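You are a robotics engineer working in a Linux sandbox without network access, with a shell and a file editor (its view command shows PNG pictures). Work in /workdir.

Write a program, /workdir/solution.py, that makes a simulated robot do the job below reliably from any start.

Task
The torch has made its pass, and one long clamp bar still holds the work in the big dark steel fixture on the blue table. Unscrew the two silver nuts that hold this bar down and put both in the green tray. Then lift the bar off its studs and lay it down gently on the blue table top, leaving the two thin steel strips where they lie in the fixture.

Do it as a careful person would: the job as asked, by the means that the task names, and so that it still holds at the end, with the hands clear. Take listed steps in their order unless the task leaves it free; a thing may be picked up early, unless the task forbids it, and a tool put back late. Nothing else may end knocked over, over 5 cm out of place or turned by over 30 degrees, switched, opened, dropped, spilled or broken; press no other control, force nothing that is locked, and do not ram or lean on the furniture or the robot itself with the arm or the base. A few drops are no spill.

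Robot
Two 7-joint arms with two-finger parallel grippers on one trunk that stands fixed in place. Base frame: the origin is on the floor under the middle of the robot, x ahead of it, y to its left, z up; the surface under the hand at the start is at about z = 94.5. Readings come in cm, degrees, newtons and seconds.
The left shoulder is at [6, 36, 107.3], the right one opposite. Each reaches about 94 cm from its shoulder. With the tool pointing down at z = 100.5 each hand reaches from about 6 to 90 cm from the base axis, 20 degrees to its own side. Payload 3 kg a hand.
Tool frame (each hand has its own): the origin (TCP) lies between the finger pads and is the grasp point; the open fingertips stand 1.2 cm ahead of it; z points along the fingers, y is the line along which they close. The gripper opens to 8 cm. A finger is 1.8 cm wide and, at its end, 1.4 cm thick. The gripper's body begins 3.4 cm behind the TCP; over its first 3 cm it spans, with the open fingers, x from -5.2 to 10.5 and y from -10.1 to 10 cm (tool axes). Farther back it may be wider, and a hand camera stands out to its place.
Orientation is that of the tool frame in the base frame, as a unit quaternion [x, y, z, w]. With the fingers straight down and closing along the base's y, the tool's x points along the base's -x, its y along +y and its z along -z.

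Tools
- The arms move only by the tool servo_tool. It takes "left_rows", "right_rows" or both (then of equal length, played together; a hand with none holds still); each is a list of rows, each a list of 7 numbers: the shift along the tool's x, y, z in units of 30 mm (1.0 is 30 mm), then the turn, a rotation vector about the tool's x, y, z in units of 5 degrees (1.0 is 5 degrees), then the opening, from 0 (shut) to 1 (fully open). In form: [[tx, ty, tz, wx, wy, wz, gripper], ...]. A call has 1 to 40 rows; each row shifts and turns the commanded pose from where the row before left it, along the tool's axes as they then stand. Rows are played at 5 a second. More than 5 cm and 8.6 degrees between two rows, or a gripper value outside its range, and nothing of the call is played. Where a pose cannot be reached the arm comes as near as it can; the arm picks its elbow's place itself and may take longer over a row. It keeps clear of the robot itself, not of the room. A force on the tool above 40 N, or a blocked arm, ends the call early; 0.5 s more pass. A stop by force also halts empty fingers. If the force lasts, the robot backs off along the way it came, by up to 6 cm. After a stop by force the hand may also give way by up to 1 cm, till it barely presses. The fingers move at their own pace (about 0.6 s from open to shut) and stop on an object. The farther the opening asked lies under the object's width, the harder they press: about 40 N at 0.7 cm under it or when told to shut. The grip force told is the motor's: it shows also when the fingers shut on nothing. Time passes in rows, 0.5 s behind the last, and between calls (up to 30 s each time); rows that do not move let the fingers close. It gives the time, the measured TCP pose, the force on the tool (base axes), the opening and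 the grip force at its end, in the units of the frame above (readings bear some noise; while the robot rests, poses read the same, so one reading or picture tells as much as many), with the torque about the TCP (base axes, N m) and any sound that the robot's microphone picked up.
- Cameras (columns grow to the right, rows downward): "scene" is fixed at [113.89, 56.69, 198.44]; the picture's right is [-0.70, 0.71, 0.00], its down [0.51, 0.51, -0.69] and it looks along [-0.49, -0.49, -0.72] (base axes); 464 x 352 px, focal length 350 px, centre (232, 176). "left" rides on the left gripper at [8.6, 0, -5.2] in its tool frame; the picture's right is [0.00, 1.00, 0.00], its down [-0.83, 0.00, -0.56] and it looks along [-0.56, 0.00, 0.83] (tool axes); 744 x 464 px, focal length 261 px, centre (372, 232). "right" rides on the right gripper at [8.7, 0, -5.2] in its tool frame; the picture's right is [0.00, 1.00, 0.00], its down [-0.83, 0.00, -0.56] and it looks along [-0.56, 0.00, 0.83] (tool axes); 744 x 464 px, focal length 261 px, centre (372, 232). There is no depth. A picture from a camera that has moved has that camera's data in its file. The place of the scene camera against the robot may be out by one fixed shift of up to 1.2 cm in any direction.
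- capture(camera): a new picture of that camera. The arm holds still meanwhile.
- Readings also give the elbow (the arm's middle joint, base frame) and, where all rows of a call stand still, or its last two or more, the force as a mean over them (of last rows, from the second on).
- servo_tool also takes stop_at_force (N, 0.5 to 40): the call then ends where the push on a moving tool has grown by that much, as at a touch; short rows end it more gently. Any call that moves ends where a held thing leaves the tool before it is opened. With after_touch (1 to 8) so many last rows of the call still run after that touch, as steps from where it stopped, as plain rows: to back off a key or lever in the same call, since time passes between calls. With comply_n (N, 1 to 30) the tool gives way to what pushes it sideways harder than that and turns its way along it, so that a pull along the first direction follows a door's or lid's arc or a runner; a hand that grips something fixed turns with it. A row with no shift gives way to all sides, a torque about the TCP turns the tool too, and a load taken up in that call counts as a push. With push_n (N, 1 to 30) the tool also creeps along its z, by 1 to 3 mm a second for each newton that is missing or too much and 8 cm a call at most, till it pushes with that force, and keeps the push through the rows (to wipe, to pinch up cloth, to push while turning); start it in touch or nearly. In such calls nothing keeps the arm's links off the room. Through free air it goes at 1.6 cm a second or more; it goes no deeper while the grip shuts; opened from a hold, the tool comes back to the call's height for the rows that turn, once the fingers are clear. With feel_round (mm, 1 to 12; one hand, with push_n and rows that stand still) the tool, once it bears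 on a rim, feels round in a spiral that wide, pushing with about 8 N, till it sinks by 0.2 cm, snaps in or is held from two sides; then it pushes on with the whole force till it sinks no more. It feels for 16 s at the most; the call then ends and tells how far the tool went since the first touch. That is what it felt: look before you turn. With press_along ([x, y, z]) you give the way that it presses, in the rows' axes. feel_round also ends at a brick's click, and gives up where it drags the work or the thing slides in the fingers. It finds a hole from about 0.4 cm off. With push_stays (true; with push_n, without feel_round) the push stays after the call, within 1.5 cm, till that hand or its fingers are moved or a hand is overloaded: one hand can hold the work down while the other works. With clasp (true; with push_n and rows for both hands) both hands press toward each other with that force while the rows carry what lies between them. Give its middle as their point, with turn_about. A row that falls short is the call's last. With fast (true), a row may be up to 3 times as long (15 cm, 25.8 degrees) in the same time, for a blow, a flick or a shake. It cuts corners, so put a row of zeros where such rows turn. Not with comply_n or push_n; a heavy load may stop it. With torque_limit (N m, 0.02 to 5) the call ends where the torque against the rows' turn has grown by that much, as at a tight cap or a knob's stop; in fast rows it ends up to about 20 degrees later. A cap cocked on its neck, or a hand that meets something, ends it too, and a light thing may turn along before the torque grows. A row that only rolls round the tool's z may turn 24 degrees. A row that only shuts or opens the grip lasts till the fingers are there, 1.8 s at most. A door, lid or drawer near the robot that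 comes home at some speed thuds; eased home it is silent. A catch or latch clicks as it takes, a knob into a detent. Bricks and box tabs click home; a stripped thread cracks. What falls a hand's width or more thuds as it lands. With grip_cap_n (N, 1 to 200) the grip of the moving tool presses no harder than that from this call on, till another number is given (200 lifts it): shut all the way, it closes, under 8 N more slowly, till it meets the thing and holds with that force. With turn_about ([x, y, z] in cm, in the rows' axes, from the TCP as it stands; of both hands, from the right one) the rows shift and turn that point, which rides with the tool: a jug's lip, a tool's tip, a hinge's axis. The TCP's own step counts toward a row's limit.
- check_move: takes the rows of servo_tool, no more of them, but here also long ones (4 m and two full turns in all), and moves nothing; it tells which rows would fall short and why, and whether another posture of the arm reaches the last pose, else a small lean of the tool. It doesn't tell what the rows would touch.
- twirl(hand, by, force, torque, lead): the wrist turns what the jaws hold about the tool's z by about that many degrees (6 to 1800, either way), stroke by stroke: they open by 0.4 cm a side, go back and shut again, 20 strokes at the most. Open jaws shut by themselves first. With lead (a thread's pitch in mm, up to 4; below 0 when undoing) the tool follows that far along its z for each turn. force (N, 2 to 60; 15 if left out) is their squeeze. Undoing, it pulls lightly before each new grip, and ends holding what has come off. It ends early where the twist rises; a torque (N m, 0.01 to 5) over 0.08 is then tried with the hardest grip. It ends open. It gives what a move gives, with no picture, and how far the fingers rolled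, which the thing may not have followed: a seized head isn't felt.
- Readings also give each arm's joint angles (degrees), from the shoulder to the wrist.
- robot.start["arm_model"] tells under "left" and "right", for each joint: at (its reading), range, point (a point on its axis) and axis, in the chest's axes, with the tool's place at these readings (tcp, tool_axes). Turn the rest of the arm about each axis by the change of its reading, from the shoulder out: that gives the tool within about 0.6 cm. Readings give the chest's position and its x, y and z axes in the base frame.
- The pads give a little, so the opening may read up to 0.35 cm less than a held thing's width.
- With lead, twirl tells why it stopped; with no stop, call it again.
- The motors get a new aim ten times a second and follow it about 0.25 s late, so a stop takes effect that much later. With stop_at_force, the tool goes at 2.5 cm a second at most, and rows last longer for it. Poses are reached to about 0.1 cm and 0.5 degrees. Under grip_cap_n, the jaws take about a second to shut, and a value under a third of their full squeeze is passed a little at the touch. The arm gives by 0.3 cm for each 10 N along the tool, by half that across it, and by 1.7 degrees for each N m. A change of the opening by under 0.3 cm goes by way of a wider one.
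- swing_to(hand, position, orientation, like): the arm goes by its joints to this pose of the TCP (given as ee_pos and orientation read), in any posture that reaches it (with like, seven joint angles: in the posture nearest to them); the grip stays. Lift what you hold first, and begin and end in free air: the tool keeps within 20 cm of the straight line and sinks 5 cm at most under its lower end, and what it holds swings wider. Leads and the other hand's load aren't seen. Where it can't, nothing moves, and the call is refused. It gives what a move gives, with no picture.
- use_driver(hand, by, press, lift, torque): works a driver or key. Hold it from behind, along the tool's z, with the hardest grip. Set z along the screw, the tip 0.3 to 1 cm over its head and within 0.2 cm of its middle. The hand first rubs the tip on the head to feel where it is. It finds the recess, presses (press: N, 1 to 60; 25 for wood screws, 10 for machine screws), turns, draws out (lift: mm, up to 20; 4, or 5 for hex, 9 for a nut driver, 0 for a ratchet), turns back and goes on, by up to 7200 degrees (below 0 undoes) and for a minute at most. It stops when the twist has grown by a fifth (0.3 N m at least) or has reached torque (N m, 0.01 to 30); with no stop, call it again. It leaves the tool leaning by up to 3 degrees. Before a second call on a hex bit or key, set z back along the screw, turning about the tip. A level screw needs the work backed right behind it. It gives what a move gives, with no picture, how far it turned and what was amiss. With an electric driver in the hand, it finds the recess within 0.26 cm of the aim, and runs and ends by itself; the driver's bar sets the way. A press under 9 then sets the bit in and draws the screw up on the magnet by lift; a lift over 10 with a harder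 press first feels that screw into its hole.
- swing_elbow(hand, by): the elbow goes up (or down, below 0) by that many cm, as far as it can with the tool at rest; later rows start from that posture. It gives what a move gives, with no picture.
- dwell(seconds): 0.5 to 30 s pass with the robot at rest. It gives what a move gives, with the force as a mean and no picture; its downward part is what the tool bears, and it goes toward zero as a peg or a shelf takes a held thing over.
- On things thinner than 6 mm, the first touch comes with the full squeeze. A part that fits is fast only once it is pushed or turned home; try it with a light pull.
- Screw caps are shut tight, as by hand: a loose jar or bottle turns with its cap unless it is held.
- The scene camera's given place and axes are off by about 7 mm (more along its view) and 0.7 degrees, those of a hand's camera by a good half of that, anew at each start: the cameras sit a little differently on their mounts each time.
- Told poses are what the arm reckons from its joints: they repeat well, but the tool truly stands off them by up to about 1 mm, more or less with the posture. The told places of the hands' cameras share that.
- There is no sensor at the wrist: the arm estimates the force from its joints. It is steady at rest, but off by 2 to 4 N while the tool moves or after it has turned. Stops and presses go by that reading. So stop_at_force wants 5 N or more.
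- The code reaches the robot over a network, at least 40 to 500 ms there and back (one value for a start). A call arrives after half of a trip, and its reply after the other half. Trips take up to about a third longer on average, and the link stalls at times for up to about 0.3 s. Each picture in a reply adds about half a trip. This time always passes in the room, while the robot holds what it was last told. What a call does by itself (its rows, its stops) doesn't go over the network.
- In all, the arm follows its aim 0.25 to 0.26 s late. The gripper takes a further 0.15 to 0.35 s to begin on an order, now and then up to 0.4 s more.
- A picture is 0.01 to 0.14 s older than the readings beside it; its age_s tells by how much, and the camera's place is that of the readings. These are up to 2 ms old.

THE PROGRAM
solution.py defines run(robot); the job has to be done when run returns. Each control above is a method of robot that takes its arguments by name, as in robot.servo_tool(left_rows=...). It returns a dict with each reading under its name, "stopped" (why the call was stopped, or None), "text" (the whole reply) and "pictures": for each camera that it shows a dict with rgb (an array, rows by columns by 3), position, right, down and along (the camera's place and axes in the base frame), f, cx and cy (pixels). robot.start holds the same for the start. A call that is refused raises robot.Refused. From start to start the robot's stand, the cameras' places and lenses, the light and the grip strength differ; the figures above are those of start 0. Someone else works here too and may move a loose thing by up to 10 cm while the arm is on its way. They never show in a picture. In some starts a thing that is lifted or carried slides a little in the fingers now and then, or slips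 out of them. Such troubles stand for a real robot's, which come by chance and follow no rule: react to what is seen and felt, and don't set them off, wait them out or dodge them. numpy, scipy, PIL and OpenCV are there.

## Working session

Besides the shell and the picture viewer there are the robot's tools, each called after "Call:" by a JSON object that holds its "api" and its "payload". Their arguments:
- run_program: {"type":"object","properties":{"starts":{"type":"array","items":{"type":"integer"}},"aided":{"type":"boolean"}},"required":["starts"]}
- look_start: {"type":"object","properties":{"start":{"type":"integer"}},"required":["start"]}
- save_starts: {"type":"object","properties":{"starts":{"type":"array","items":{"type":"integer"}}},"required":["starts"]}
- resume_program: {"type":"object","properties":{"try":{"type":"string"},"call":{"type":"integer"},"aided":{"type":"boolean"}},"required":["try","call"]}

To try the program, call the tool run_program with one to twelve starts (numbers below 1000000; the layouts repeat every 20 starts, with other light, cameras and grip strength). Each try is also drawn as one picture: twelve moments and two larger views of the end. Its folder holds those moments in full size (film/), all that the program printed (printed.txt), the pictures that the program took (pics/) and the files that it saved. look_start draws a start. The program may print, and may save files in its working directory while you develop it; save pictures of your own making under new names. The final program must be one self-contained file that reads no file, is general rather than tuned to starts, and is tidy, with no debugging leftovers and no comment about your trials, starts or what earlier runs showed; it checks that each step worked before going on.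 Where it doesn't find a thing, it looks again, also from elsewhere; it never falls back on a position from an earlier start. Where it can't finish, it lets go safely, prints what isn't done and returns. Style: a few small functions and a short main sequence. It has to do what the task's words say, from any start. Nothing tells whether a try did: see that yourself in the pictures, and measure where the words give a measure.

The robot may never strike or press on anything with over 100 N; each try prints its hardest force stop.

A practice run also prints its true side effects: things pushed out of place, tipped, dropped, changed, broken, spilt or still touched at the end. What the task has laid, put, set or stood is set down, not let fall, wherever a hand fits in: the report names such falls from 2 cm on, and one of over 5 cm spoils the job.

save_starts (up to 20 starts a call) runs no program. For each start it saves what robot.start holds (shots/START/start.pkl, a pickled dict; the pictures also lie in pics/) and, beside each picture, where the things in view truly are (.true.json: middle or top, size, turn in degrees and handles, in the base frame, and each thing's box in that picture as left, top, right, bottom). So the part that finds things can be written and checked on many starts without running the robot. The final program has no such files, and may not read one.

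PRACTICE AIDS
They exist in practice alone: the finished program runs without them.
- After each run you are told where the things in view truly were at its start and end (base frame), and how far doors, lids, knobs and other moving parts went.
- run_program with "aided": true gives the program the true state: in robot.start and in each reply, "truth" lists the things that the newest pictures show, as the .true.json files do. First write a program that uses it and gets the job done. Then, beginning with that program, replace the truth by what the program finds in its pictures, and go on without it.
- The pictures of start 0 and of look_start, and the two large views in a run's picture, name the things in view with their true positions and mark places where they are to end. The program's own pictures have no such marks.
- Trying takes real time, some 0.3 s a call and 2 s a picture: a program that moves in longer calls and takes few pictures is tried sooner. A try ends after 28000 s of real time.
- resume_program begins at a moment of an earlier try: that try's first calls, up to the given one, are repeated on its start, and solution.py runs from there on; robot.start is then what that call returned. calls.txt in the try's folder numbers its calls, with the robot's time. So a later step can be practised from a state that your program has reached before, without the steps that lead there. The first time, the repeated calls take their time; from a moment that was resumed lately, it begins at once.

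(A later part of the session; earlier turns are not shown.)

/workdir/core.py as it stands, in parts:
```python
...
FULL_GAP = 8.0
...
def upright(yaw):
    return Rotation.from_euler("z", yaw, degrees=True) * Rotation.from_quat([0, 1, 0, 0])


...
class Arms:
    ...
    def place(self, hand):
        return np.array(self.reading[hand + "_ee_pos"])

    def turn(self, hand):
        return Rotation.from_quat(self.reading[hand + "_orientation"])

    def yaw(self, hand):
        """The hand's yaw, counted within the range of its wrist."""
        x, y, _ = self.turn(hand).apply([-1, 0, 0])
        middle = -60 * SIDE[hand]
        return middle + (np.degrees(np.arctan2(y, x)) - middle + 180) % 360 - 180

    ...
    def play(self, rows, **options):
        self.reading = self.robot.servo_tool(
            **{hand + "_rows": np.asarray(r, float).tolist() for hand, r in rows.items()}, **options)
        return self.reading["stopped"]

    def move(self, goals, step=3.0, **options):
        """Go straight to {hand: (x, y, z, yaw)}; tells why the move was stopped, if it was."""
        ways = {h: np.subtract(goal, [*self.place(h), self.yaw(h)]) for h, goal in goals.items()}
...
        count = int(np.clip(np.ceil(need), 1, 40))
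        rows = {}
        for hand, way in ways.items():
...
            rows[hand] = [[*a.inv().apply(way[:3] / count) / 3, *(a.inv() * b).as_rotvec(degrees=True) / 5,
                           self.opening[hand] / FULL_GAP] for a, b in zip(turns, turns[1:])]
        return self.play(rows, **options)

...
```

Call:
{"api": "run_program", "payload": {"starts": [4,5,9,12], "aided": true}}

```text
start 4: the program crashed; ended at 224 s after 84 calls; force stops 0; side effects: none; picture: runs/006_start4/film.png
truly, at the start (base frame, cm): steel clamping fixture middle [57.6, 0.8, 97.6], turned -90.0 degrees; clamp bar middle [52.6, 0.8, 97.8], turned -90.0 degrees; blue table top [58.0, 0.0, 94.5], turned -90.0 degrees; steel coupon middle [53.8, 0.8, 97.1], turned -90.0 degrees; steel coupon middle [61.4, 0.8, 97.1], turned -90.0 degrees; flange nut middle [52.6, 19.6, 99.0], turned -90.0 degrees; flange nut middle [52.6, -18.0, 99.0], turned -90.0 degrees; red weld button middle [75.9, 47.6, 108.8], slid to -0.0 (shut 0.0, open 0.5); cover glass drawer middle [59.0, 51.5, 104.7], slid to -0.0 (shut 0.0, open 8.2); green finished work tray middle [40.5, -43.0, 96.5], turned -90.0 degrees; jig bolt middle [86.2, 4.9, 97.4], turned -90.0 degrees; laser welding torch middle [82.9, 53.3, 105.8], turned -99.0 degrees; jig bolt middle [86.2, -3.3, 97.4], turned -90.0 degrees; curved steel piece middle [88.8, 0.8, 97.4], turned -90.0 degrees; square steel workpiece middle [88.1, 0.8, 95.8], turned -90.0 degrees; jig bolt middle [91.8, 3.4, 97.4], turned -90.0 degrees
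truly, at the end (base frame, cm): steel clamping fixture middle [57.6, 0.8, 97.6], turned -90.0 degrees; clamp bar middle [52.6, 0.8, 97.8], turned -90.0 degrees; blue table top [58.0, 0.0, 94.5], turned -90.0 degrees; steel coupon middle [53.8, 0.8, 97.1], turned -90.0 degrees; steel coupon middle [61.4, 0.8, 97.1], turned -90.0 degrees; flange nut middle [46.7, -17.8, 97.7], turned -150.0 degrees; flange nut middle [52.6, 19.6, 101.3], turned 31.0 degrees; green finished work tray middle [40.5, -43.0, 96.5], turned -90.0 degrees; cover glass drawer middle [59.0, 51.5, 104.7], slid to -0.0 (shut 0.0, open 8.2); red weld button middle [75.9, 47.6, 108.8], slid to -0.0 (shut 0.0, open 0.5); jig bolt middle [86.2, 4.9, 97.4], turned -90.0 degrees
truly, parts that move: red weld button slides from 0 (shut) to 5 (open) mm: -0 at the start, -0 to -0 on the way, -0 at the end; cover glass drawer slides from 0 (shut) to 82 (open) mm: -0 at the start, -0 to -0 on the way, -0 at the end
Traceback (most recent call last):
  File "solution.py", line 420, in run
    _run(_Spy(robot))
    ~~~~^^^^^^^^^^^^^
  File "solution.py", line 358, in run
    arms.survey(32); arms.survey(55)
    ~~~~~~~~~~~^^^^
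  File "solution.py", line 98, in survey
    self.move({h: (*self.place(h)[:2], max(self.place(h)[2], TABLE_Z + 20), self.yaw(h)) for h in HANDS})
    ~~~~~~~~~^^^^^^^^^^^^^^^^^^^^^^^^^^^^^^^^^^^^^^^^^^^^^^^^^^^^^^^^^^^^^^^^^^^^^^^^^^^^^^^^^^^^^^^^^^^^
  File "solution.py", line 79, in move
    return self.play(rows, **options)
           ~~~~~~~~~^^^^^^^^^^^^^^^^^
  File "solution.py", line 64, in play
    self.reading = self.robot.servo_tool(
                   ~~~~~~~~~~~~~~~~~~~~~^
  File "solution.py", line 404, in call
    r=fn(**kw); s.n+=1
Refused: row 1 steps farther than a row can; nothing moved

start 5: the program crashed; ended at 224 s after 84 calls; force stops 0; side effects: none; picture: runs/006_start5/film.png
truly, at the start (base frame, cm): steel clamping fixture middle [62.6, 5.8, 97.6], turned -90.0 degrees; clamp bar middle [57.6, 5.8, 97.8], turned -90.0 degrees; blue table top [63.0, 5.0, 94.5], turned -90.0 degrees; steel coupon middle [58.8, 5.8, 97.1], turned -90.0 degrees; steel coupon middle [66.4, 5.8, 97.1], turned -90.0 degrees; flange nut middle [57.6, -13.0, 99.0], turned -90.0 degrees; flange nut middle [57.6, 24.6, 99.0], turned -90.0 degrees; green finished work tray middle [45.5, -38.0, 96.5], turned -90.0 degrees; cover glass drawer middle [64.0, 56.4, 104.7], slid to -0.0 (shut 0.0, open 8.2)
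truly, at the end (base frame, cm): steel clamping fixture middle [62.6, 5.8, 97.6], turned -90.0 degrees; clamp bar middle [57.6, 5.8, 97.8], turned -90.0 degrees; blue table top [63.0, 5.0, 94.5], turned -90.0 degrees; steel coupon middle [58.8, 5.8, 97.1], turned -90.0 degrees; steel coupon middle [66.4, 5.8, 97.1], turned -90.0 degrees; flange nut middle [51.2, -13.8, 97.7], turned -150.0 degrees; flange nut middle [57.6, 24.6, 101.3], turned 31.0 degrees; green finished work tray middle [45.5, -38.0, 96.5], turned -90.0 degrees; cover glass drawer middle [64.0, 56.4, 104.7], slid to -0.0 (shut 0.0, open 8.2)
truly, parts that move: cover glass drawer slides from 0 (shut) to 82 (open) mm: -0 at the start, -0 to -0 on the way, -0 at the end; red weld button slides from 0 (shut) to 5 (open) mm: -0 at the start, -0 to -0 on the way, -0 at the end
Traceback (most recent call last):
  File "solution.py", line 420, in run
    _run(_Spy(robot))
    ~~~~^^^^^^^^^^^^^
  File "solution.py", line 358, in run
    arms.survey(32); arms.survey(55)
    ~~~~~~~~~~~^^^^
  File "solution.py", line 98, in survey
    self.move({h: (*self.place(h)[:2], max(self.place(h)[2], TABLE_Z + 20), self.yaw(h)) for h in HANDS})
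    ~~~~~~~~~^^^^^^^^^^^^^^^^^^^^^^^^^^^^^^^^^^^^^^^^^^^^^^^^^^^^^^^^^^^^^^^^^^^^^^^^^^^^^^^^^^^^^^^^^^^^
  File "solution.py", line 79, in move
    return self.play(rows, **options)
           ~~~~~~~~~^^^^^^^^^^^^^^^^^
  File "solution.py", line 64, in play
    self.reading = self.robot.servo_tool(
                   ~~~~~~~~~~~~~~~~~~~~~^
  File "solution.py", line 404, in call
    r=fn(**kw); s.n+=1
Refused: row 1 steps farther than a row can; nothing moved

start 9: the program crashed; ended at 243 s after 90 calls; force stops 0; side effects: none; picture: runs/006_start9/film.png
truly, at the start (base frame, cm): steel clamping fixture middle [62.6, 0.8, 97.6], turned -90.0 degrees; clamp bar middle [57.6, 0.8, 97.8], turned -90.0 degrees; blue table top [63.0, 0.0, 94.5], turned -90.0 degrees; steel coupon middle [58.8, 0.8, 97.1], turned -90.0 degrees; steel coupon middle [66.4, 0.8, 97.1], turned -90.0 degrees; flange nut middle [57.6, 19.6, 99.0], turned -90.0 degrees; flange nut middle [57.6, -18.0, 99.0], turned -90.0 degrees; cover glass drawer middle [64.0, 51.4, 104.7], slid to -0.0 (shut 0.0, open 8.2); green finished work tray middle [45.5, -43.0, 96.5], turned -90.0 degrees; red weld button middle [80.9, 47.5, 108.8], slid to -0.0 (shut 0.0, open 0.5); laser welding torch middle [87.9, 53.3, 105.8], turned -99.0 degrees
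truly, at the end (base frame, cm): steel clamping fixture middle [62.6, 0.8, 97.6], turned -90.0 degrees; clamp bar middle [57.6, 0.8, 97.8], turned -90.0 degrees; blue table top [63.0, 0.0, 94.5], turned -90.0 degrees; steel coupon middle [58.8, 0.8, 97.1], turned -90.0 degrees; steel coupon middle [66.4, 0.8, 97.1], turned -90.0 degrees; flange nut middle [52.6, -17.8, 97.7], turned 122.0 degrees; flange nut middle [57.6, 19.6, 101.3], turned 31.0 degrees; green finished work tray middle [45.5, -43.0, 96.5], turned -90.0 degrees; cover glass drawer middle [64.0, 51.4, 104.7], slid to -0.0 (shut 0.0, open 8.2); red weld button middle [80.9, 47.5, 108.8], slid to -0.0 (shut 0.0, open 0.5)
truly, parts that move: cover glass drawer slides from 0 (shut) to 82 (open) mm: -0 at the start, -0 to -0 on the way, -0 at the end; red weld button slides from 0 (shut) to 5 (open) mm: -0 at the start, -0 to -0 on the way, -0 at the end
Traceback (most recent call last):
  File "solution.py", line 420, in run
    _run(_Spy(robot))
    ~~~~^^^^^^^^^^^^^
  File "solution.py", line 358, in run
    arms.survey(32); arms.survey(55)
    ~~~~~~~~~~~^^^^
  File "solution.py", line 98, in survey
    self.move({h: (*self.place(h)[:2], max(self.place(h)[2], TABLE_Z + 20), self.yaw(h)) for h in HANDS})
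    ~~~~~~~~~^^^^^^^^^^^^^^^^^^^^^^^^^^^^^^^^^^^^^^^^^^^^^^^^^^^^^^^^^^^^^^^^^^^^^^^^^^^^^^^^^^^^^^^^^^^^
  File "solution.py", line 79, in move
    return self.play(rows, **options)
           ~~~~~~~~~^^^^^^^^^^^^^^^^^
  File "solution.py", line 64, in play
    self.reading = self.robot.servo_tool(
                   ~~~~~~~~~~~~~~~~~~~~~^
  File "solution.py", line 404, in call
    r=fn(**kw); s.n+=1
Refused: row 1 steps farther than a row can; nothing moved

start 12: the program crashed; ended at 224 s after 84 calls; force stops 0; side effects: none; picture: runs/006_start12/film.png
truly, at the start (base frame, cm): steel clamping fixture middle [62.6, 0.8, 97.6], turned -90.0 degrees; clamp bar middle [57.6, 0.8, 97.8], turned -90.0 degrees; blue table top [63.0, 0.0, 94.5], turned -90.0 degrees; steel coupon middle [58.8, 0.8, 97.1], turned -90.0 degrees; steel coupon middle [66.4, 0.8, 97.1], turned -90.0 degrees; flange nut middle [57.6, -18.0, 99.0], turned -90.0 degrees; flange nut middle [57.6, 19.6, 99.0], turned -90.0 degrees; green finished work tray middle [45.5, -43.0, 96.5], turned -90.0 degrees; red weld button middle [80.9, 47.6, 108.8], slid to -0.0 (shut 0.0, open 0.5); cover glass drawer middle [64.0, 51.5, 104.7], slid to -0.0 (shut 0.0, open 8.2); laser welding torch middle [87.9, 53.3, 105.8], turned -99.0 degrees; jig bolt middle [91.2, 4.9, 97.4], turned -90.0 degrees
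truly, at the end (base frame, cm): steel clamping fixture middle [62.6, 0.8, 97.6], turned -90.0 degrees; clamp bar middle [57.6, 0.8, 97.8], turned -90.0 degrees; blue table top [63.0, 0.0, 94.5], turned -90.0 degrees; steel coupon middle [58.8, 0.8, 97.1], turned -90.0 degrees; steel coupon middle [66.4, 0.8, 97.1], turned -90.0 degrees; flange nut middle [51.5, -17.6, 97.7], turned -147.0 degrees; flange nut middle [57.6, 19.6, 101.3], turned 31.0 degrees; green finished work tray middle [45.5, -43.0, 96.5], turned -90.0 degrees; cover glass drawer middle [64.0, 51.5, 104.7], slid to -0.0 (shut 0.0, open 8.2); red weld button middle [80.9, 47.6, 108.8], slid to -0.0 (shut 0.0, open 0.5); jig bolt middle [91.2, -3.3, 97.4], turned -90.0 degrees
truly, parts that move: red weld button slides from 0 (shut) to 5 (open) mm: -0 at the start, -0 to -0 on the way, -0 at the end; cover glass drawer slides from 0 (shut) to 82 (open) mm: -0 at the start, -0 to -0 on the way, -0 at the end
Traceback (most recent call last):
  File "solution.py", line 420, in run
    _run(_Spy(robot))
    ~~~~^^^^^^^^^^^^^
  File "solution.py", line 358, in run
    arms.survey(32); arms.survey(55)
    ~~~~~~~~~~~^^^^
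  File "solution.py", line 98, in survey
    self.move({h: (*self.place(h)[:2], max(self.place(h)[2], TABLE_Z + 20), self.yaw(h)) for h in HANDS})
    ~~~~~~~~~^^^^^^^^^^^^^^^^^^^^^^^^^^^^^^^^^^^^^^^^^^^^^^^^^^^^^^^^^^^^^^^^^^^^^^^^^^^^^^^^^^^^^^^^^^^^
  File "solution.py", line 79, in move
    return self.play(rows, **options)
           ~~~~~~~~~^^^^^^^^^^^^^^^^^
  File "solution.py", line 64, in play
    self.reading = self.robot.servo_tool(
                   ~~~~~~~~~~~~~~~~~~~~~^
  File "solution.py", line 404, in call
    r=fn(**kw); s.n+=1
Refused: row 1 steps farther than a row can; nothing moved
```

```bash
cd /workdir; python3 - <<'E'
s=open('core.py').read()
a=s.index("        ways = {h: np.subtract"); b=s.index("        return self.play(rows, **options)\n\n    def to_height")
s=s[:a]+'''        ways = {h: np.subtract(goal, [*self.place(h), self.yaw(h)]) for h, goal in goals.items()}
        leans = {h: (upright(self.yaw(h)).inv() * self.turn(h)).as_rotvec(degrees=True) for h in goals}
        need = max(max(np.linalg.norm(way[:3]) / step, np.linalg.norm([way[3], *leans[h]]) / 7)
                   for h, way in ways.items())
        count = int(np.clip(np.ceil(need), 1, 40))
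        rows = {}
        for hand, way in ways.items():
            turns = [upright(self.yaw(hand) + part * way[3]) * Rotation.from_rotvec((1 - part) * leans[hand], degrees=True)
                     for part in np.linspace(0, 1, count + 1)]
            rows[hand] = [[*a.inv().apply(way[:3] / count) / 3, *(a.inv() * b).as_rotvec(degrees=True) / 5,
                           self.opening[hand] / FULL_GAP] for a, b in zip(turns, turns[1:])]
'''+s[b:]
open('core.py','w').write(s)
E
cat core.py devlib.py t_drop.py shim.py > solution.py; python3 -c "import ast;ast.parse(open('solution.py').read())"; grep -h -A1 '##' runs/006_start*/log.txt | grep '##' | cut -c1-200; grep -h twirl runs/006_start*/log.txt | cut -c1-200
```

```text
## drop 0 [ 57.06257969 -13.80723235] {'name': 'flange nut', 'centre': [55.6, -13.8, 99.0], 'size': [2.9, 3.4, 1.5], 'yaw': -150.0, 'tilt': 0, 'foot_top_z': [98.3, 99.8]}
## pick 0 True 2.34
## drop 0 [ 52.07874849 -14.40650901] {'name': 'flange nut', 'centre': [49.8, -14.5, 99.0], 'size': [2.9, 3.4, 1.5], 'yaw': -150.0, 'tilt': 0, 'foot_top_z': [98.3, 99.8]}
## pick 0 True 2.33
## drop 0 [56.93963562 -8.50357084] {'name': 'flange nut', 'centre': [55.4, -8.3, 99.0], 'size': [2.9, 3.4, 1.5], 'yaw': -150.0, 'tilt': 0, 'foot_top_z': [98.3, 99.8]}
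## pick 0 True 2.32
## drop 0 [ 58.28084309 -14.78539458] {'name': 'flange nut', 'centre': [56.8, -14.8, 99.0], 'size': [2.9, 3.4, 1.5], 'yaw': -150.0, 'tilt': 0, 'foot_top_z': [98.3, 99.8]}
## pick 0 False 0.0
## pick 90 True 2.69
56 twirl r t186 [57.67, -17.96, 102.96] -160 F[-0.9, 2.5, -1.4] gap 2.34 26  fingers rolled: -380.0 | strokes: 3 | stopped: it has come off its thread and is still held
56 twirl r t186 [52.57, -17.96, 102.98] -150 F[-0.2, -0.4, -0.4] gap 2.33 40  fingers rolled: -390.0 | strokes: 3 | stopped: it has come off its thread and is still held
56 twirl r t186 [57.61, -13.06, 102.94] -150 F[0.0, -1.8, -0.4] gap 2.32 36  fingers rolled: -390.0 | strokes: 3 | stopped: it has come off its thread and is still held
56 twirl r t191 [57.57, -18.0, 102.84] -160 F[-2.2, 3.9, -2.7] gap 2.35 25  fingers rolled: -380.0 | strokes: 3 | stopped: it has come off its thread and is still held
```

Call:
{"api": "run_program", "payload": {"starts": [4,5,9,12], "aided": true}}

```text
start 4: the program ran to its end; ended at 339 s after 159 calls; force stops 0; side effects: none; picture: runs/007_start4/film.png
truly, at the start (base frame, cm): steel clamping fixture middle [57.6, 0.8, 97.6], turned -90.0 degrees; clamp bar middle [52.6, 0.8, 97.8], turned -90.0 degrees; blue table top [58.0, 0.0, 94.5], turned -90.0 degrees; steel coupon middle [53.8, 0.8, 97.1], turned -90.0 degrees; steel coupon middle [61.4, 0.8, 97.1], turned -90.0 degrees; flange nut middle [52.6, 19.6, 99.0], turned -90.0 degrees; flange nut middle [52.6, -18.0, 99.0], turned -90.0 degrees; red weld button middle [75.9, 47.6, 108.8], slid to -0.0 (shut 0.0, open 0.5); cover glass drawer middle [59.0, 51.5, 104.7], slid to -0.0 (shut 0.0, open 8.2); green finished work tray middle [40.5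, -43.0, 96.5], turned -90.0 degrees; jig bolt middle [86.2, 4.9, 97.4], turned -90.0 degrees; laser welding torch middle [82.9, 53.3, 105.8], turned -99.0 degrees; jig bolt middle [86.2, -3.3, 97.4], turned -90.0 degrees; curved steel piece middle [88.8, 0.8, 97.4], turned -90.0 degrees; square steel workpiece middle [88.1, 0.8, 95.8], turned -90.0 degrees; jig bolt middle [91.8, 3.4, 97.4], turned -90.0 degrees
truly, at the end (base frame, cm): steel clamping fixture middle [57.6, 0.8, 97.6], turned -90.0 degrees; clamp bar middle [52.6, 0.8, 97.8], turned -90.0 degrees; blue table top [58.0, 0.0, 94.5], turned -90.0 degrees; steel coupon middle [53.8, 0.8, 97.1], turned -90.0 degrees; steel coupon middle [61.4, 0.8, 97.1], turned -90.0 degrees; flange nut middle [38.5, -18.0, 95.2], turned -113.0 degrees; green finished work tray middle [40.5, -43.0, 96.5], turned -90.0 degrees; flange nut middle [29.8, 38.1, 95.2], turned -150.0 degrees; jig bolt middle [86.2, -3.3, 97.4], turned -90.0 degrees; jig bolt middle [86.2, 4.9, 97.4], turned -90.0 degrees; cover glass drawer middle [59.0, 51.5, 104.7], slid to -0.0 (shut 0.0, open 8.2); square steel workpiece middle [88.1, 0.8, 95.8], turned -90.0 degrees; curved steel piece middle [88.8, 0.8, 97.4], turned -90.0 degrees; jig bolt middle [91.8, -1.8, 97.4], turned -90.0 degrees; jig bolt middle [91.8, 3.4, 97.4], turned -90.0 degrees; red weld button middle [75.9, 47.6, 108.8], slid to -0.0 (shut 0.0, open 0.5)
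truly, parts that move: red weld button slides from 0 (shut) to 5 (open) mm: -0 at the start, -0 to -0 on the way, -0 at the end; cover glass drawer slides from 0 (shut) to 82 (open) mm: -0 at the start, -0 to -0 on the way, -0 at the end

start 5: the program ran to its end; ended at 457 s after 247 calls; force stops 0; side effects: none; picture: runs/007_start5/film.png
truly, at the start (base frame, cm): steel clamping fixture middle [62.6, 5.8, 97.6], turned -90.0 degrees; clamp bar middle [57.6, 5.8, 97.8], turned -90.0 degrees; blue table top [63.0, 5.0, 94.5], turned -90.0 degrees; steel coupon middle [58.8, 5.8, 97.1], turned -90.0 degrees; steel coupon middle [66.4, 5.8, 97.1], turned -90.0 degrees; flange nut middle [57.6, -13.0, 99.0], turned -90.0 degrees; flange nut middle [57.6, 24.6, 99.0], turned -90.0 degrees; green finished work tray middle [45.5, -38.0, 96.5], turned -90.0 degrees; cover glass drawer middle [64.0, 56.4, 104.7], slid to -0.0 (shut 0.0, open 8.2)
truly, at the end (base frame, cm): steel clamping fixture middle [62.6, 5.8, 97.6], turned -90.0 degrees; clamp bar middle [54.8, 5.7, 99.7], turned -90.0 degrees; blue table top [63.0, 5.0, 94.5], turned -90.0 degrees; steel coupon middle [58.8, 5.8, 97.1], turned -90.0 degrees; steel coupon middle [66.4, 5.8, 97.1], turned -90.0 degrees; flange nut middle [38.4, -27.1, 96.2], turned 119.0 degrees; green finished work tray middle [45.5, -38.1, 96.5], turned -90.0 degrees; flange nut middle [34.6, 38.0, 95.2], turned -150.0 degrees
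truly, parts that move: cover glass drawer slides from 0 (shut) to 82 (open) mm: -0 at the start, -0 to -0 on the way, -0 at the end; red weld button slides from 0 (shut) to 5 (open) mm: -0 at the start, -0 to -0 on the way, -0 at the end

start 9: the program ran to its end; ended at 556 s after 276 calls; force stops 0; side effects: done tray was pushed out of place; picture: runs/007_start9/film.png
truly, at the start (base frame, cm): steel clamping fixture middle [62.6, 0.8, 97.6], turned -90.0 degrees; clamp bar middle [57.6, 0.8, 97.8], turned -90.0 degrees; blue table top [63.0, 0.0, 94.5], turned -90.0 degrees; steel coupon middle [58.8, 0.8, 97.1], turned -90.0 degrees; steel coupon middle [66.4, 0.8, 97.1], turned -90.0 degrees; flange nut middle [57.6, 19.6, 99.0], turned -90.0 degrees; flange nut middle [57.6, -18.0, 99.0], turned -90.0 degrees; cover glass drawer middle [64.0, 51.4, 104.7], slid to -0.0 (shut 0.0, open 8.2); green finished work tray middle [45.5, -43.0, 96.5], turned -90.0 degrees; red weld button middle [80.9, 47.5, 108.8], slid to -0.0 (shut 0.0, open 0.5); laser welding torch middle [87.9, 53.3, 105.8], turned -99.0 degrees
truly, at the end (base frame, cm): steel clamping fixture middle [62.6, 0.8, 97.6], turned -90.0 degrees; clamp bar middle [43.7, 0.7, 96.6], turned -90.0 degrees; blue table top [63.0, 0.0, 94.5], turned -90.0 degrees; steel coupon middle [58.8, 0.8, 97.1], turned -90.0 degrees; steel coupon middle [66.4, 0.8, 97.1], turned -90.0 degrees; flange nut middle [34.8, 38.0, 95.2], turned -150.0 degrees; flange nut middle [44.8, -42.5, 95.2], turned 150.0 degrees; cover glass drawer middle [64.0, 51.4, 104.7], slid to -0.0 (shut 0.0, open 8.2)
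truly, parts that move: cover glass drawer slides from 0 (shut) to 82 (open) mm: -0 at the start, -0 to -0 on the way, -0 at the end; red weld button slides from 0 (shut) to 5 (open) mm: -0 at the start, -0 to -0 on the way, -0 at the end

start 12: the program ran to its end; ended at 468 s after 241 calls; force stops 1, the hardest at 40 N; side effects: none; picture: runs/007_start12/film.png
truly, at the start (base frame, cm): steel clamping fixture middle [62.6, 0.8, 97.6], turned -90.0 degrees; clamp bar middle [57.6, 0.8, 97.8], turned -90.0 degrees; blue table top [63.0, 0.0, 94.5], turned -90.0 degrees; steel coupon middle [58.8, 0.8, 97.1], turned -90.0 degrees; steel coupon middle [66.4, 0.8, 97.1], turned -90.0 degrees; flange nut middle [57.6, -18.0, 99.0], turned -90.0 degrees; flange nut middle [57.6, 19.6, 99.0], turned -90.0 degrees; green finished work tray middle [45.5, -43.0, 96.5], turned -90.0 degrees; red weld button middle [80.9, 47.6, 108.8], slid to -0.0 (shut 0.0, open 0.5); cover glass drawer middle [64.0, 51.5, 104.7], slid to -0.0 (shut 0.0, open 8.2); laser welding torch middle [87.9, 53.3, 105.8], turned -99.0 degrees; jig bolt middle [91.2, 4.9, 97.4], turned -90.0 degrees
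truly, at the end (base frame, cm): steel clamping fixture middle [62.6, 0.8, 97.6], turned -90.0 degrees; clamp bar middle [54.7, 1.0, 99.6], turned -90.0 degrees; blue table top [63.0, 0.0, 94.5], turned -90.0 degrees; steel coupon middle [58.8, 0.8, 97.1], turned -90.0 degrees; steel coupon middle [66.4, 0.8, 97.1], turned -90.0 degrees; flange nut middle [36.9, -35.3, 95.6], turned -94.0 degrees; flange nut middle [34.5, 38.1, 95.2], turned -150.0 degrees; green finished work tray middle [45.6, -43.2, 96.5], turned -90.0 degrees; cover glass drawer middle [64.0, 51.5, 104.7], slid to -0.0 (shut 0.0, open 8.2)
truly, parts that move: red weld button slides from 0 (shut) to 5 (open) mm: -0 at the start, -0 to -0 on the way, -0 at the end; cover glass drawer slides from 0 (shut) to 82 (open) mm: -0 at the start, -0 to -0 on the way, -0 at the end
```

```bash
cd /workdir; for s in 4 5 9 12; do echo == $s; grep '##' runs/007_start$s/log.txt | sed -e "s/'name': //g; s/'size': \[[^]]*\], //g; s/'foot_top_z'/z/g; s/'centre': //g; s/'flange nut', //; s/'clamp bar', //; s/'steel coupon', //g" | cut -c1-230; done; grep -n -i 'force' runs/007_start12/log.txt | grep -v 'as much as was asked' | cut -c1-300
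```

```text
== 4
## drop 0 [ 52.09874849 -14.41650901] {[50.1, -14.4, 99.0], 'yaw': -150.0, 'tilt': 0, z: [98.3, 99.8]}
## pick 0 True 2.33
## drop 1 [ 48.94712504 -18.04557322] {[45.6, -18.0, 97.7], 'yaw': -152.0, 'tilt': 0, z: [97.0, 98.5]}
## pick 0 True 2.33
## drop 2 [ 41.67454865 -18.36927486] {[52.6, 19.6, 101.3], 'yaw': 31.0, 'tilt': 0, z: [100.6, 102.1]}
## pick 0 False 0.0
## pick 90 False 0.0
## pick 45 False 0.0
== 5
## drop 0 [56.93963562 -8.50357084] {[55.2, -8.4, 99.0], 'yaw': -149.0, 'tilt': 0, z: [98.3, 99.8]}
## pick 0 True 2.32
## drop 1 [ 52.64875973 -13.81625372] {[51.5, -13.8, 97.7], 'yaw': -150.0, 'tilt': 0, z: [97.0, 98.5]}
## pick 0 True 2.32
## drop 2 [ 46.96730226 -13.55004615] {[43.8, -12.8, 95.8], 'yaw': -75.0, 'tilt': 102, z: [93.5, 98.1]}
## pick 0 True 3.22
## drop 3 [37.17455853 -0.17596428] {[33.8, 1.9, 95.8], 'yaw': 161.0, 'tilt': 102, z: [93.5, 98.1]}
## pick 0 True 1.46
## drop 4 [ 39.943489   -20.88477529] {[40.5, -21.3, 95.2], 'yaw': 22.0, 'tilt': 0, z: [94.5, 96.0]}
## pick 0 False 0.0
## pick 90 True 2.64
## drop 5 [ 43.11467783 -28.58734329] {[57.6, 24.6, 101.3], 'yaw': 31.0, 'tilt': 0, z: [100.6, 102.1]}
## pick 0 False 0.0
## pick 90 False 0.0
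## pick 45 False 0.0
## bar drop 2.499305029966526 ('left',) [{[55.1, 5.7, 101.8], 'yaw': -90.0, 'tilt': 2, z: [100.7, 102.8]}]
## bar lies {[54.8, 5.7, 99.7], 'yaw': -90.0, 'tilt': 41, z: [97.0, 102.3]} [{[58.8, 5.8, 97.1], 'yaw': -90.0, 'tilt': 0, z: [97.0, 97.3]}, {[66.4, 5.8, 97.1], 'yaw': -90.0, 'tilt': 0, z: [97.0, 97.3]}]
== 9
## drop 0 [ 58.28084309 -14.79539458] {[56.8, -14.7, 99.0], 'yaw': -149.0, 'tilt': 0, z: [98.3, 99.8]}
## pick 0 False 0.0
## pick 90 True 2.69
## drop 1 [ 52.7674046  -17.93405245] {[51.8, -17.9, 97.7], 'yaw': 123.0, 'tilt': 0, z: [97.0, 98.5]}
## pick 0 True 2.69
## drop 2 [ 48.47608968 -17.93687284] {[46.0, -18.0, 97.7], 'yaw': 123.0, 'tilt': 0, z: [97.0, 98.5]}
## pick 0 True 2.69
## drop 3 [38.72451476 -6.78110312] {[41.6, -9.2, 95.2], 'yaw': 140.0, 'tilt': 0, z: [94.5, 96.0]}
## pick 0 True 2.35
## drop 4 [ 39.10406564 -25.53306241] {[39.7, -28.0, 95.2], 'yaw': 151.0, 'tilt': 0, z: [94.5, 96.0]}
## pick 0 True 2.66
## drop 5 [ 41.26539251 -33.89595592] {[42.5, -35.3, 95.2], 'yaw': 151.0, 'tilt': 0, z: [94.5, 96.0]}
## pick 0 True 2.66
## bar drop 2.16940678758071 ('left', 'right') [{[53.1, 0.7, 97.7], 'yaw': -90.0, 'tilt': 3, z: [97.0, 98.4]}]
## bar lies {[53.1, 0.7, 97.7], 'yaw': -90.0, 'tilt': 3, z: [97.0, 98.4]} [{[58.8, 0.8, 97.1], 'yaw': -90.0, 'tilt': 0, z: [97.0, 97.3]}, {[66.4, 0.8, 97.1], 'yaw': -90.0, 'tilt': 0, z: [97.0, 97.3]}]
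## bar drop 9 ('left', 'right') [{[48.6, 0.7, 97.5], 'yaw': -90.0, 'tilt': 0, z: [97.0, 98.0]}]
## bar lies {[48.6, 0.7, 97.5], 'yaw': -90.0, 'tilt': 0, z: [97.0, 98.0]} [{[58.8, 0.8, 97.1], 'yaw': -90.0, 'tilt': 0, z: [97.0, 97.3]}, {[66.4, 0.8, 97.1], 'yaw': -90.0, 'tilt': 0, z: [97.0, 97.3]}]
## bar drop 12.894181331749008 ('right',) [{[44.8, 0.7, 98.2], 'yaw': -90.0, 'tilt': 2, z: [97.0, 99.5]}]
## bar lies {[43.7, 0.7, 96.6], 'yaw': -90.0, 'tilt': 29, z: [94.5, 98.8]} [{[58.8, 0.8, 97.1], 'yaw': -90.0, 'tilt': 0, z: [97.0, 97.3]}, {[66.4, 0.8, 97.1], 'yaw': -90.0, 'tilt': 0, z: [97.0, 97.3]}]
== 12
## drop 0 [ 57.04257969 -13.81723235] {[55.7, -13.7, 99.0], 'yaw': -149.0, 'tilt': 0, z: [98.3, 99.8]}
## pick 0 False 0.0
## pick 90 True 2.68
## drop 1 [ 54.39868508 -17.64893651] {[52.9, -15.2, 98.5], 'yaw': -135.0, 'tilt': 29, z: [96.7, 100.2]}
## pick 0 True 2.89
## drop 2 [ 48.05127843 -18.08262932] {[40.7, -16.5, 95.8], 'yaw': -2.0, 'tilt': 102, z: [93.5, 98.1]}
## pick 0 True 1.46
## drop 3 [38.05463088 -6.65589201] {[37.9, -14.9, 95.8], 'yaw': -33.0, 'tilt': 102, z: [93.5, 98.1]}
## pick 0 True 1.46
## drop 4 [ 40.13951048 -24.41701077] {[39.7, -25.3, 95.8], 'yaw': -6.0, 'tilt': 102, z: [93.5, 98.1]}
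## pick 0 True 1.44
## drop 5 [ 40.48272796 -33.15563664] {[42.3, -33.4, 95.6], 'yaw': -35.0, 'tilt': 180, z: [94.9, 96.4]}
## pick 0 False 0.0
## pick 90 True 3.38
## bar drop 1.9263721595560905 ('left', 'right') [{[54.3, 1.0, 100.2], 'yaw': -90.0, 'tilt': 58, z: [97.0, 103.5]}]
## bar lies {[54.7, 1.0, 99.6], 'yaw': -90.0, 'tilt': 40, z: [97.0, 102.3]} [{[58.8, 0.8, 97.1], 'yaw': -90.0, 'tilt': 0, z: [97.0, 97.3]}, {[66.4, 0.8, 97.1], 'yaw': -90.0, 'tilt': 0, z: [97.0, 97.3]}]
262:182 servo r t363 [42.29, -33.33, 99.74] -0 F[1.0, 1.0, 2.3] gap 5.57 0  stops so far: 1, the hardest at 40 N | stopped in row 2 (right hand): the force on the tool passed its limit at 40 N (the readings are from after the stop); the commanded pose is now the measured one
```

```bash
cd /workdir; awk '/## drop 4/,/## bar drop/' runs/007_start9/log.txt | cut -c1-190 | sed 's/stopped in row.*asked.*/STOP/' | head -60
```

```text
## drop 4 [ 39.10406564 -25.53306241] {'name': 'flange nut', 'centre': [39.7, -28.0, 95.2], 'size': [2.9, 3.4, 1.5], 'yaw': 151.0, 'tilt': 0, 'foot_top_z': [94.5, 96.0]}
158 servo r t350 [47.41, -28.05, 110.51] -0 F[-0.1, 0.6, 0.3] gap 8.0 0  
159 cap right [('clamp b', [57.6, 0.8, 97.8], -90.0, 0), ('flange ', [39.7, -28.0, 95.2], 151.0, 0), ('green f', [45.5, -43.0, 96.5], -90.0, 0), ('flange ', [57.6, 19.6, 101.3], 31.0, 0)]
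160 servo r t352 [39.67, -27.91, 105.53] 0 F[0.2, 0.5, 1.7] gap 5.5 0  
161 servo r t353 [39.69, -27.91, 99.2] 0 F[-0.4, 0.2, -0.2] gap 5.5 0  
162 servo r t357 [39.71, -27.9, 96.11] 0 F[-0.8, -0.1, 0.9] gap 5.5 0 T STOP
163 servo r t358 [39.67, -27.92, 96.59] -0 F[0.6, -1.1, -1.0] gap 5.5 0  
164 servo r t364 [39.67, -27.95, 96.76] -0 F[-1.8, -1.5, 3.8] gap 2.85 25  
165 servo r t365 [39.61, -27.89, 103.7] 0 F[1.0, 0.1, -3.0] gap 2.66 25  
## pick 0 True 2.66
166 servo r t366 [39.69, -27.78, 104.03] -0 F[0.1, -0.1, -2.1] gap 2.66 25  
167 servo r t368 [41.19, -33.96, 104.07] 0 F[-0.3, -0.7, -2.9] gap 2.66 26  
168 servo r t369 [41.17, -33.96, 101.1] 0 F[-1.1, -0.7, -1.8] gap 2.66 25  
169 servo r t370 [41.27, -33.98, 101.28] -0 F[1.2, -1.3, 0.0] gap 2.66 25  
170 servo r t372 [42.74, -39.01, 101.2] -0 F[-0.8, -0.7, 0.1] gap 4.03 0  
171 servo l t373 [54.95, 18.01, 124.4] 0 F[1.7, -0.6, -0.1] gap 4.24 0  
171 servo r t373 [42.69, -39.01, 114.57] -0 F[0.0, 0.0, -0.6] gap 8.0 0  
172 servo l t376 [31.93, 18.11, 124.55] 0 F[-0.1, -0.2, -0.1] gap 4.24 0  
172 servo r t376 [32.01, -18.01, 124.5] -0 F[0.0, -0.5, 1.2] gap 8.0 0  
173 cap left [('clamp b', [57.6, 0.8, 97.8], -90.0, 0), ('flange ', [57.6, 19.6, 101.3], 31.0, 0), ('flange ', [42.5, -35.3, 95.2], 151.0, 0)]
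174 cap right [('clamp b', [57.6, 0.8, 97.8], -90.0, 0), ('flange ', [57.6, 19.6, 101.3], 31.0, 0), ('flange ', [42.5, -35.3, 95.2], 151.0, 0)]
175 servo l t378 [32.02, 17.99, 124.58] 0 F[-0.3, -0.6, 0.0] gap 4.24 0  
175 servo r t378 [32.04, -18.06, 124.5] -0 F[-1.0, -0.9, 0.7] gap 8.0 0  
176 servo l t381 [54.95, 17.95, 124.57] 0 F[0.8, -0.1, -0.3] gap 4.24 0  
176 servo r t381 [54.96, -17.86, 124.63] -0 F[-0.9, 0.0, 0.9] gap 8.0 0  
177 cap left [('clamp b', [57.6, 0.8, 97.8], -90.0, 0), ('flange ', [57.6, 19.6, 101.3], 31.0, 0), ('flange ', [42.5, -35.3, 95.2], 151.0, 0), ('green f', [46.7, -50.3, 96.5], -88.0, 0)]
178 cap right [('clamp b', [57.6, 0.8, 97.8], -90.0, 0), ('flange ', [57.6, 19.6, 101.3], 31.0, 0), ('flange ', [42.5, -35.3, 95.2], 151.0, 0), ('green f', [46.7, -50.3, 96.5], -88.0, 0)]
## drop 5 [ 41.26539251 -33.89595592] {'name': 'flange nut', 'centre': [42.5, -35.3, 95.2], 'size': [2.9, 3.4, 1.5], 'yaw': 151.0, 'tilt': 0, 'foot_top_z': [94.5, 96.0]}
179 servo r t384 [50.02, -35.43, 110.54] 0 F[-0.7, -0.1, 0.9] gap 8.0 0  
180 cap right [('clamp b', [57.6, 0.8, 97.8], -90.0, 0), ('flange ', [42.5, -35.3, 95.2], 151.0, 0), ('green f', [46.7, -50.3, 96.5], -88.0, 0), ('flange ', [57.6, 19.6, 101.3], 31.0, 0)]
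181 servo r t387 [42.7, -35.23, 105.48] 0 F[0.6, 0.1, 1.1] gap 5.5 0  
182 servo r t388 [42.7, -35.25, 99.11] -0 F[-0.6, -0.6, 0.2] gap 5.5 0  
183 servo r t392 [42.71, -35.26, 96.12] -0 F[-0.2, -0.2, 0.4] gap 5.5 0 T STOP
184 servo r t393 [42.69, -35.25, 96.57] -0 F[-0.1, 1.3, -0.4] gap 5.5 0  
185 servo r t399 [42.68, -35.21, 96.76] -0 F[0.7, 0.1, 4.6] gap 2.85 25  
186 servo r t400 [42.61, -35.18, 103.71] 0 F[0.2, 1.4, -2.6] gap 2.66 25  
## pick 0 True 2.66
187 servo r t401 [45.09, -42.64, 103.16] -0 F[0.5, 1.3, -2.5] gap 2.66 25  
188 servo r t408 [45.13, -42.75, 96.79] -0 F[0.5, -1.3, 0.5] gap 2.66 25 T STOP
189 servo r t409 [45.07, -42.77, 96.78] -0 F[0.4, -0.9, -0.3] gap 4.66 0  
190 servo r t411 [45.04, -42.7, 110.45] -0 F[0.9, -0.4, -1.6] gap 4.66 0  
191 servo l t412 [54.95, 17.97, 124.56] 0 F[0.5, -0.9, 0.0] gap 4.24 0  
191 servo r t412 [45.06, -42.73, 114.48] -0 F[-0.1, -0.6, 0.3] gap 4.66 0  
192 servo l t415 [45.12, 24.0, 124.5] -0 F[1.3, -1.2, 0.4] gap 4.24 0  
192 servo r t415 [44.96, -23.92, 124.45] 0 F[-0.8, -1.0, -0.9] gap 4.66 0  
193 cap left [('clamp b', [57.6, 0.8, 97.8], -90.0, 0), ('flange ', [57.6, 19.6, 101.3], 31.0, 0), ('flange ', [44.8, -42.5, 95.2], 150.0, 0), ('green f', [48.7, -56.8, 96.5], -90.0, 1)]
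194 cap right [('clamp b', [57.6, 0.8, 97.8], -90.0, 0), ('flange ', [57.6, 19.6, 101.3], 31.0, 0), ('flange ', [44.8, -42.5, 95.2], 150.0, 0), ('green f', [48.7, -56.8, 96.5], -90.0, 1)]
195 servo l t419 [57.59, 19.53, 108.3] 0 F[0.1, -0.3, -0.1] gap 5.04 0  
196 servo l t421 [57.62, 19.48, 102.21] 0 F[1.4, -1.3, 0.3] gap 5.04 0  
197 servo l t423 [57.62, 19.53, 102.23] 0 F[-0.2, 0.8, 1.3] gap 2.35 25  
198 twirl l t441 [57.6, 19.56, 102.9] 80 F[3.4, 3.0, -0.1] gap 2.35 25  fingers rolled: -260.0 | strokes: 2 | stopped: it has come off its thread and is still held
199 servo l t442 [57.63, 19.6, 102.97] 80 F[3.1, 2.9, 0.1] gap 2.35 25  
200 servo l t444 [51.58, 19.52, 102.93] 80 F[3.1, 1.2, 0.2] gap 2.35 25  
201 servo l t445 [51.57, 19.49, 101.03] 80 F[2.5, 3.0, 1.5] gap 2.35 25  
202 servo l t448 [34.81, 37.91, 101.02] 0 F[0.4, -1.1, 0.3] gap 2.35 25  
203 servo l t453 [34.87, 37.96, 96.18] 0 F[-0.1, 1.1, 1.3] gap 2.35 25 T STOP
204 servo l t455 [34.87, 37.97, 96.18] 0 F[-0.8, 0.9, 0.7] gap 4.35 0  
205 servo l t457 [34.84, 37.96, 110.49] 0 F[-0.6, 0.7, 0.4] gap 4.35 0  
206 servo l t458 [34.86, 37.96, 114.54] 0 F[0.3, 0.2, -0.8] gap 4.35 0  
206 servo r t458 [44.97, -23.92, 124.45] 0 F[0.7, -0.6, 0.0] gap 4.66 0  
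```

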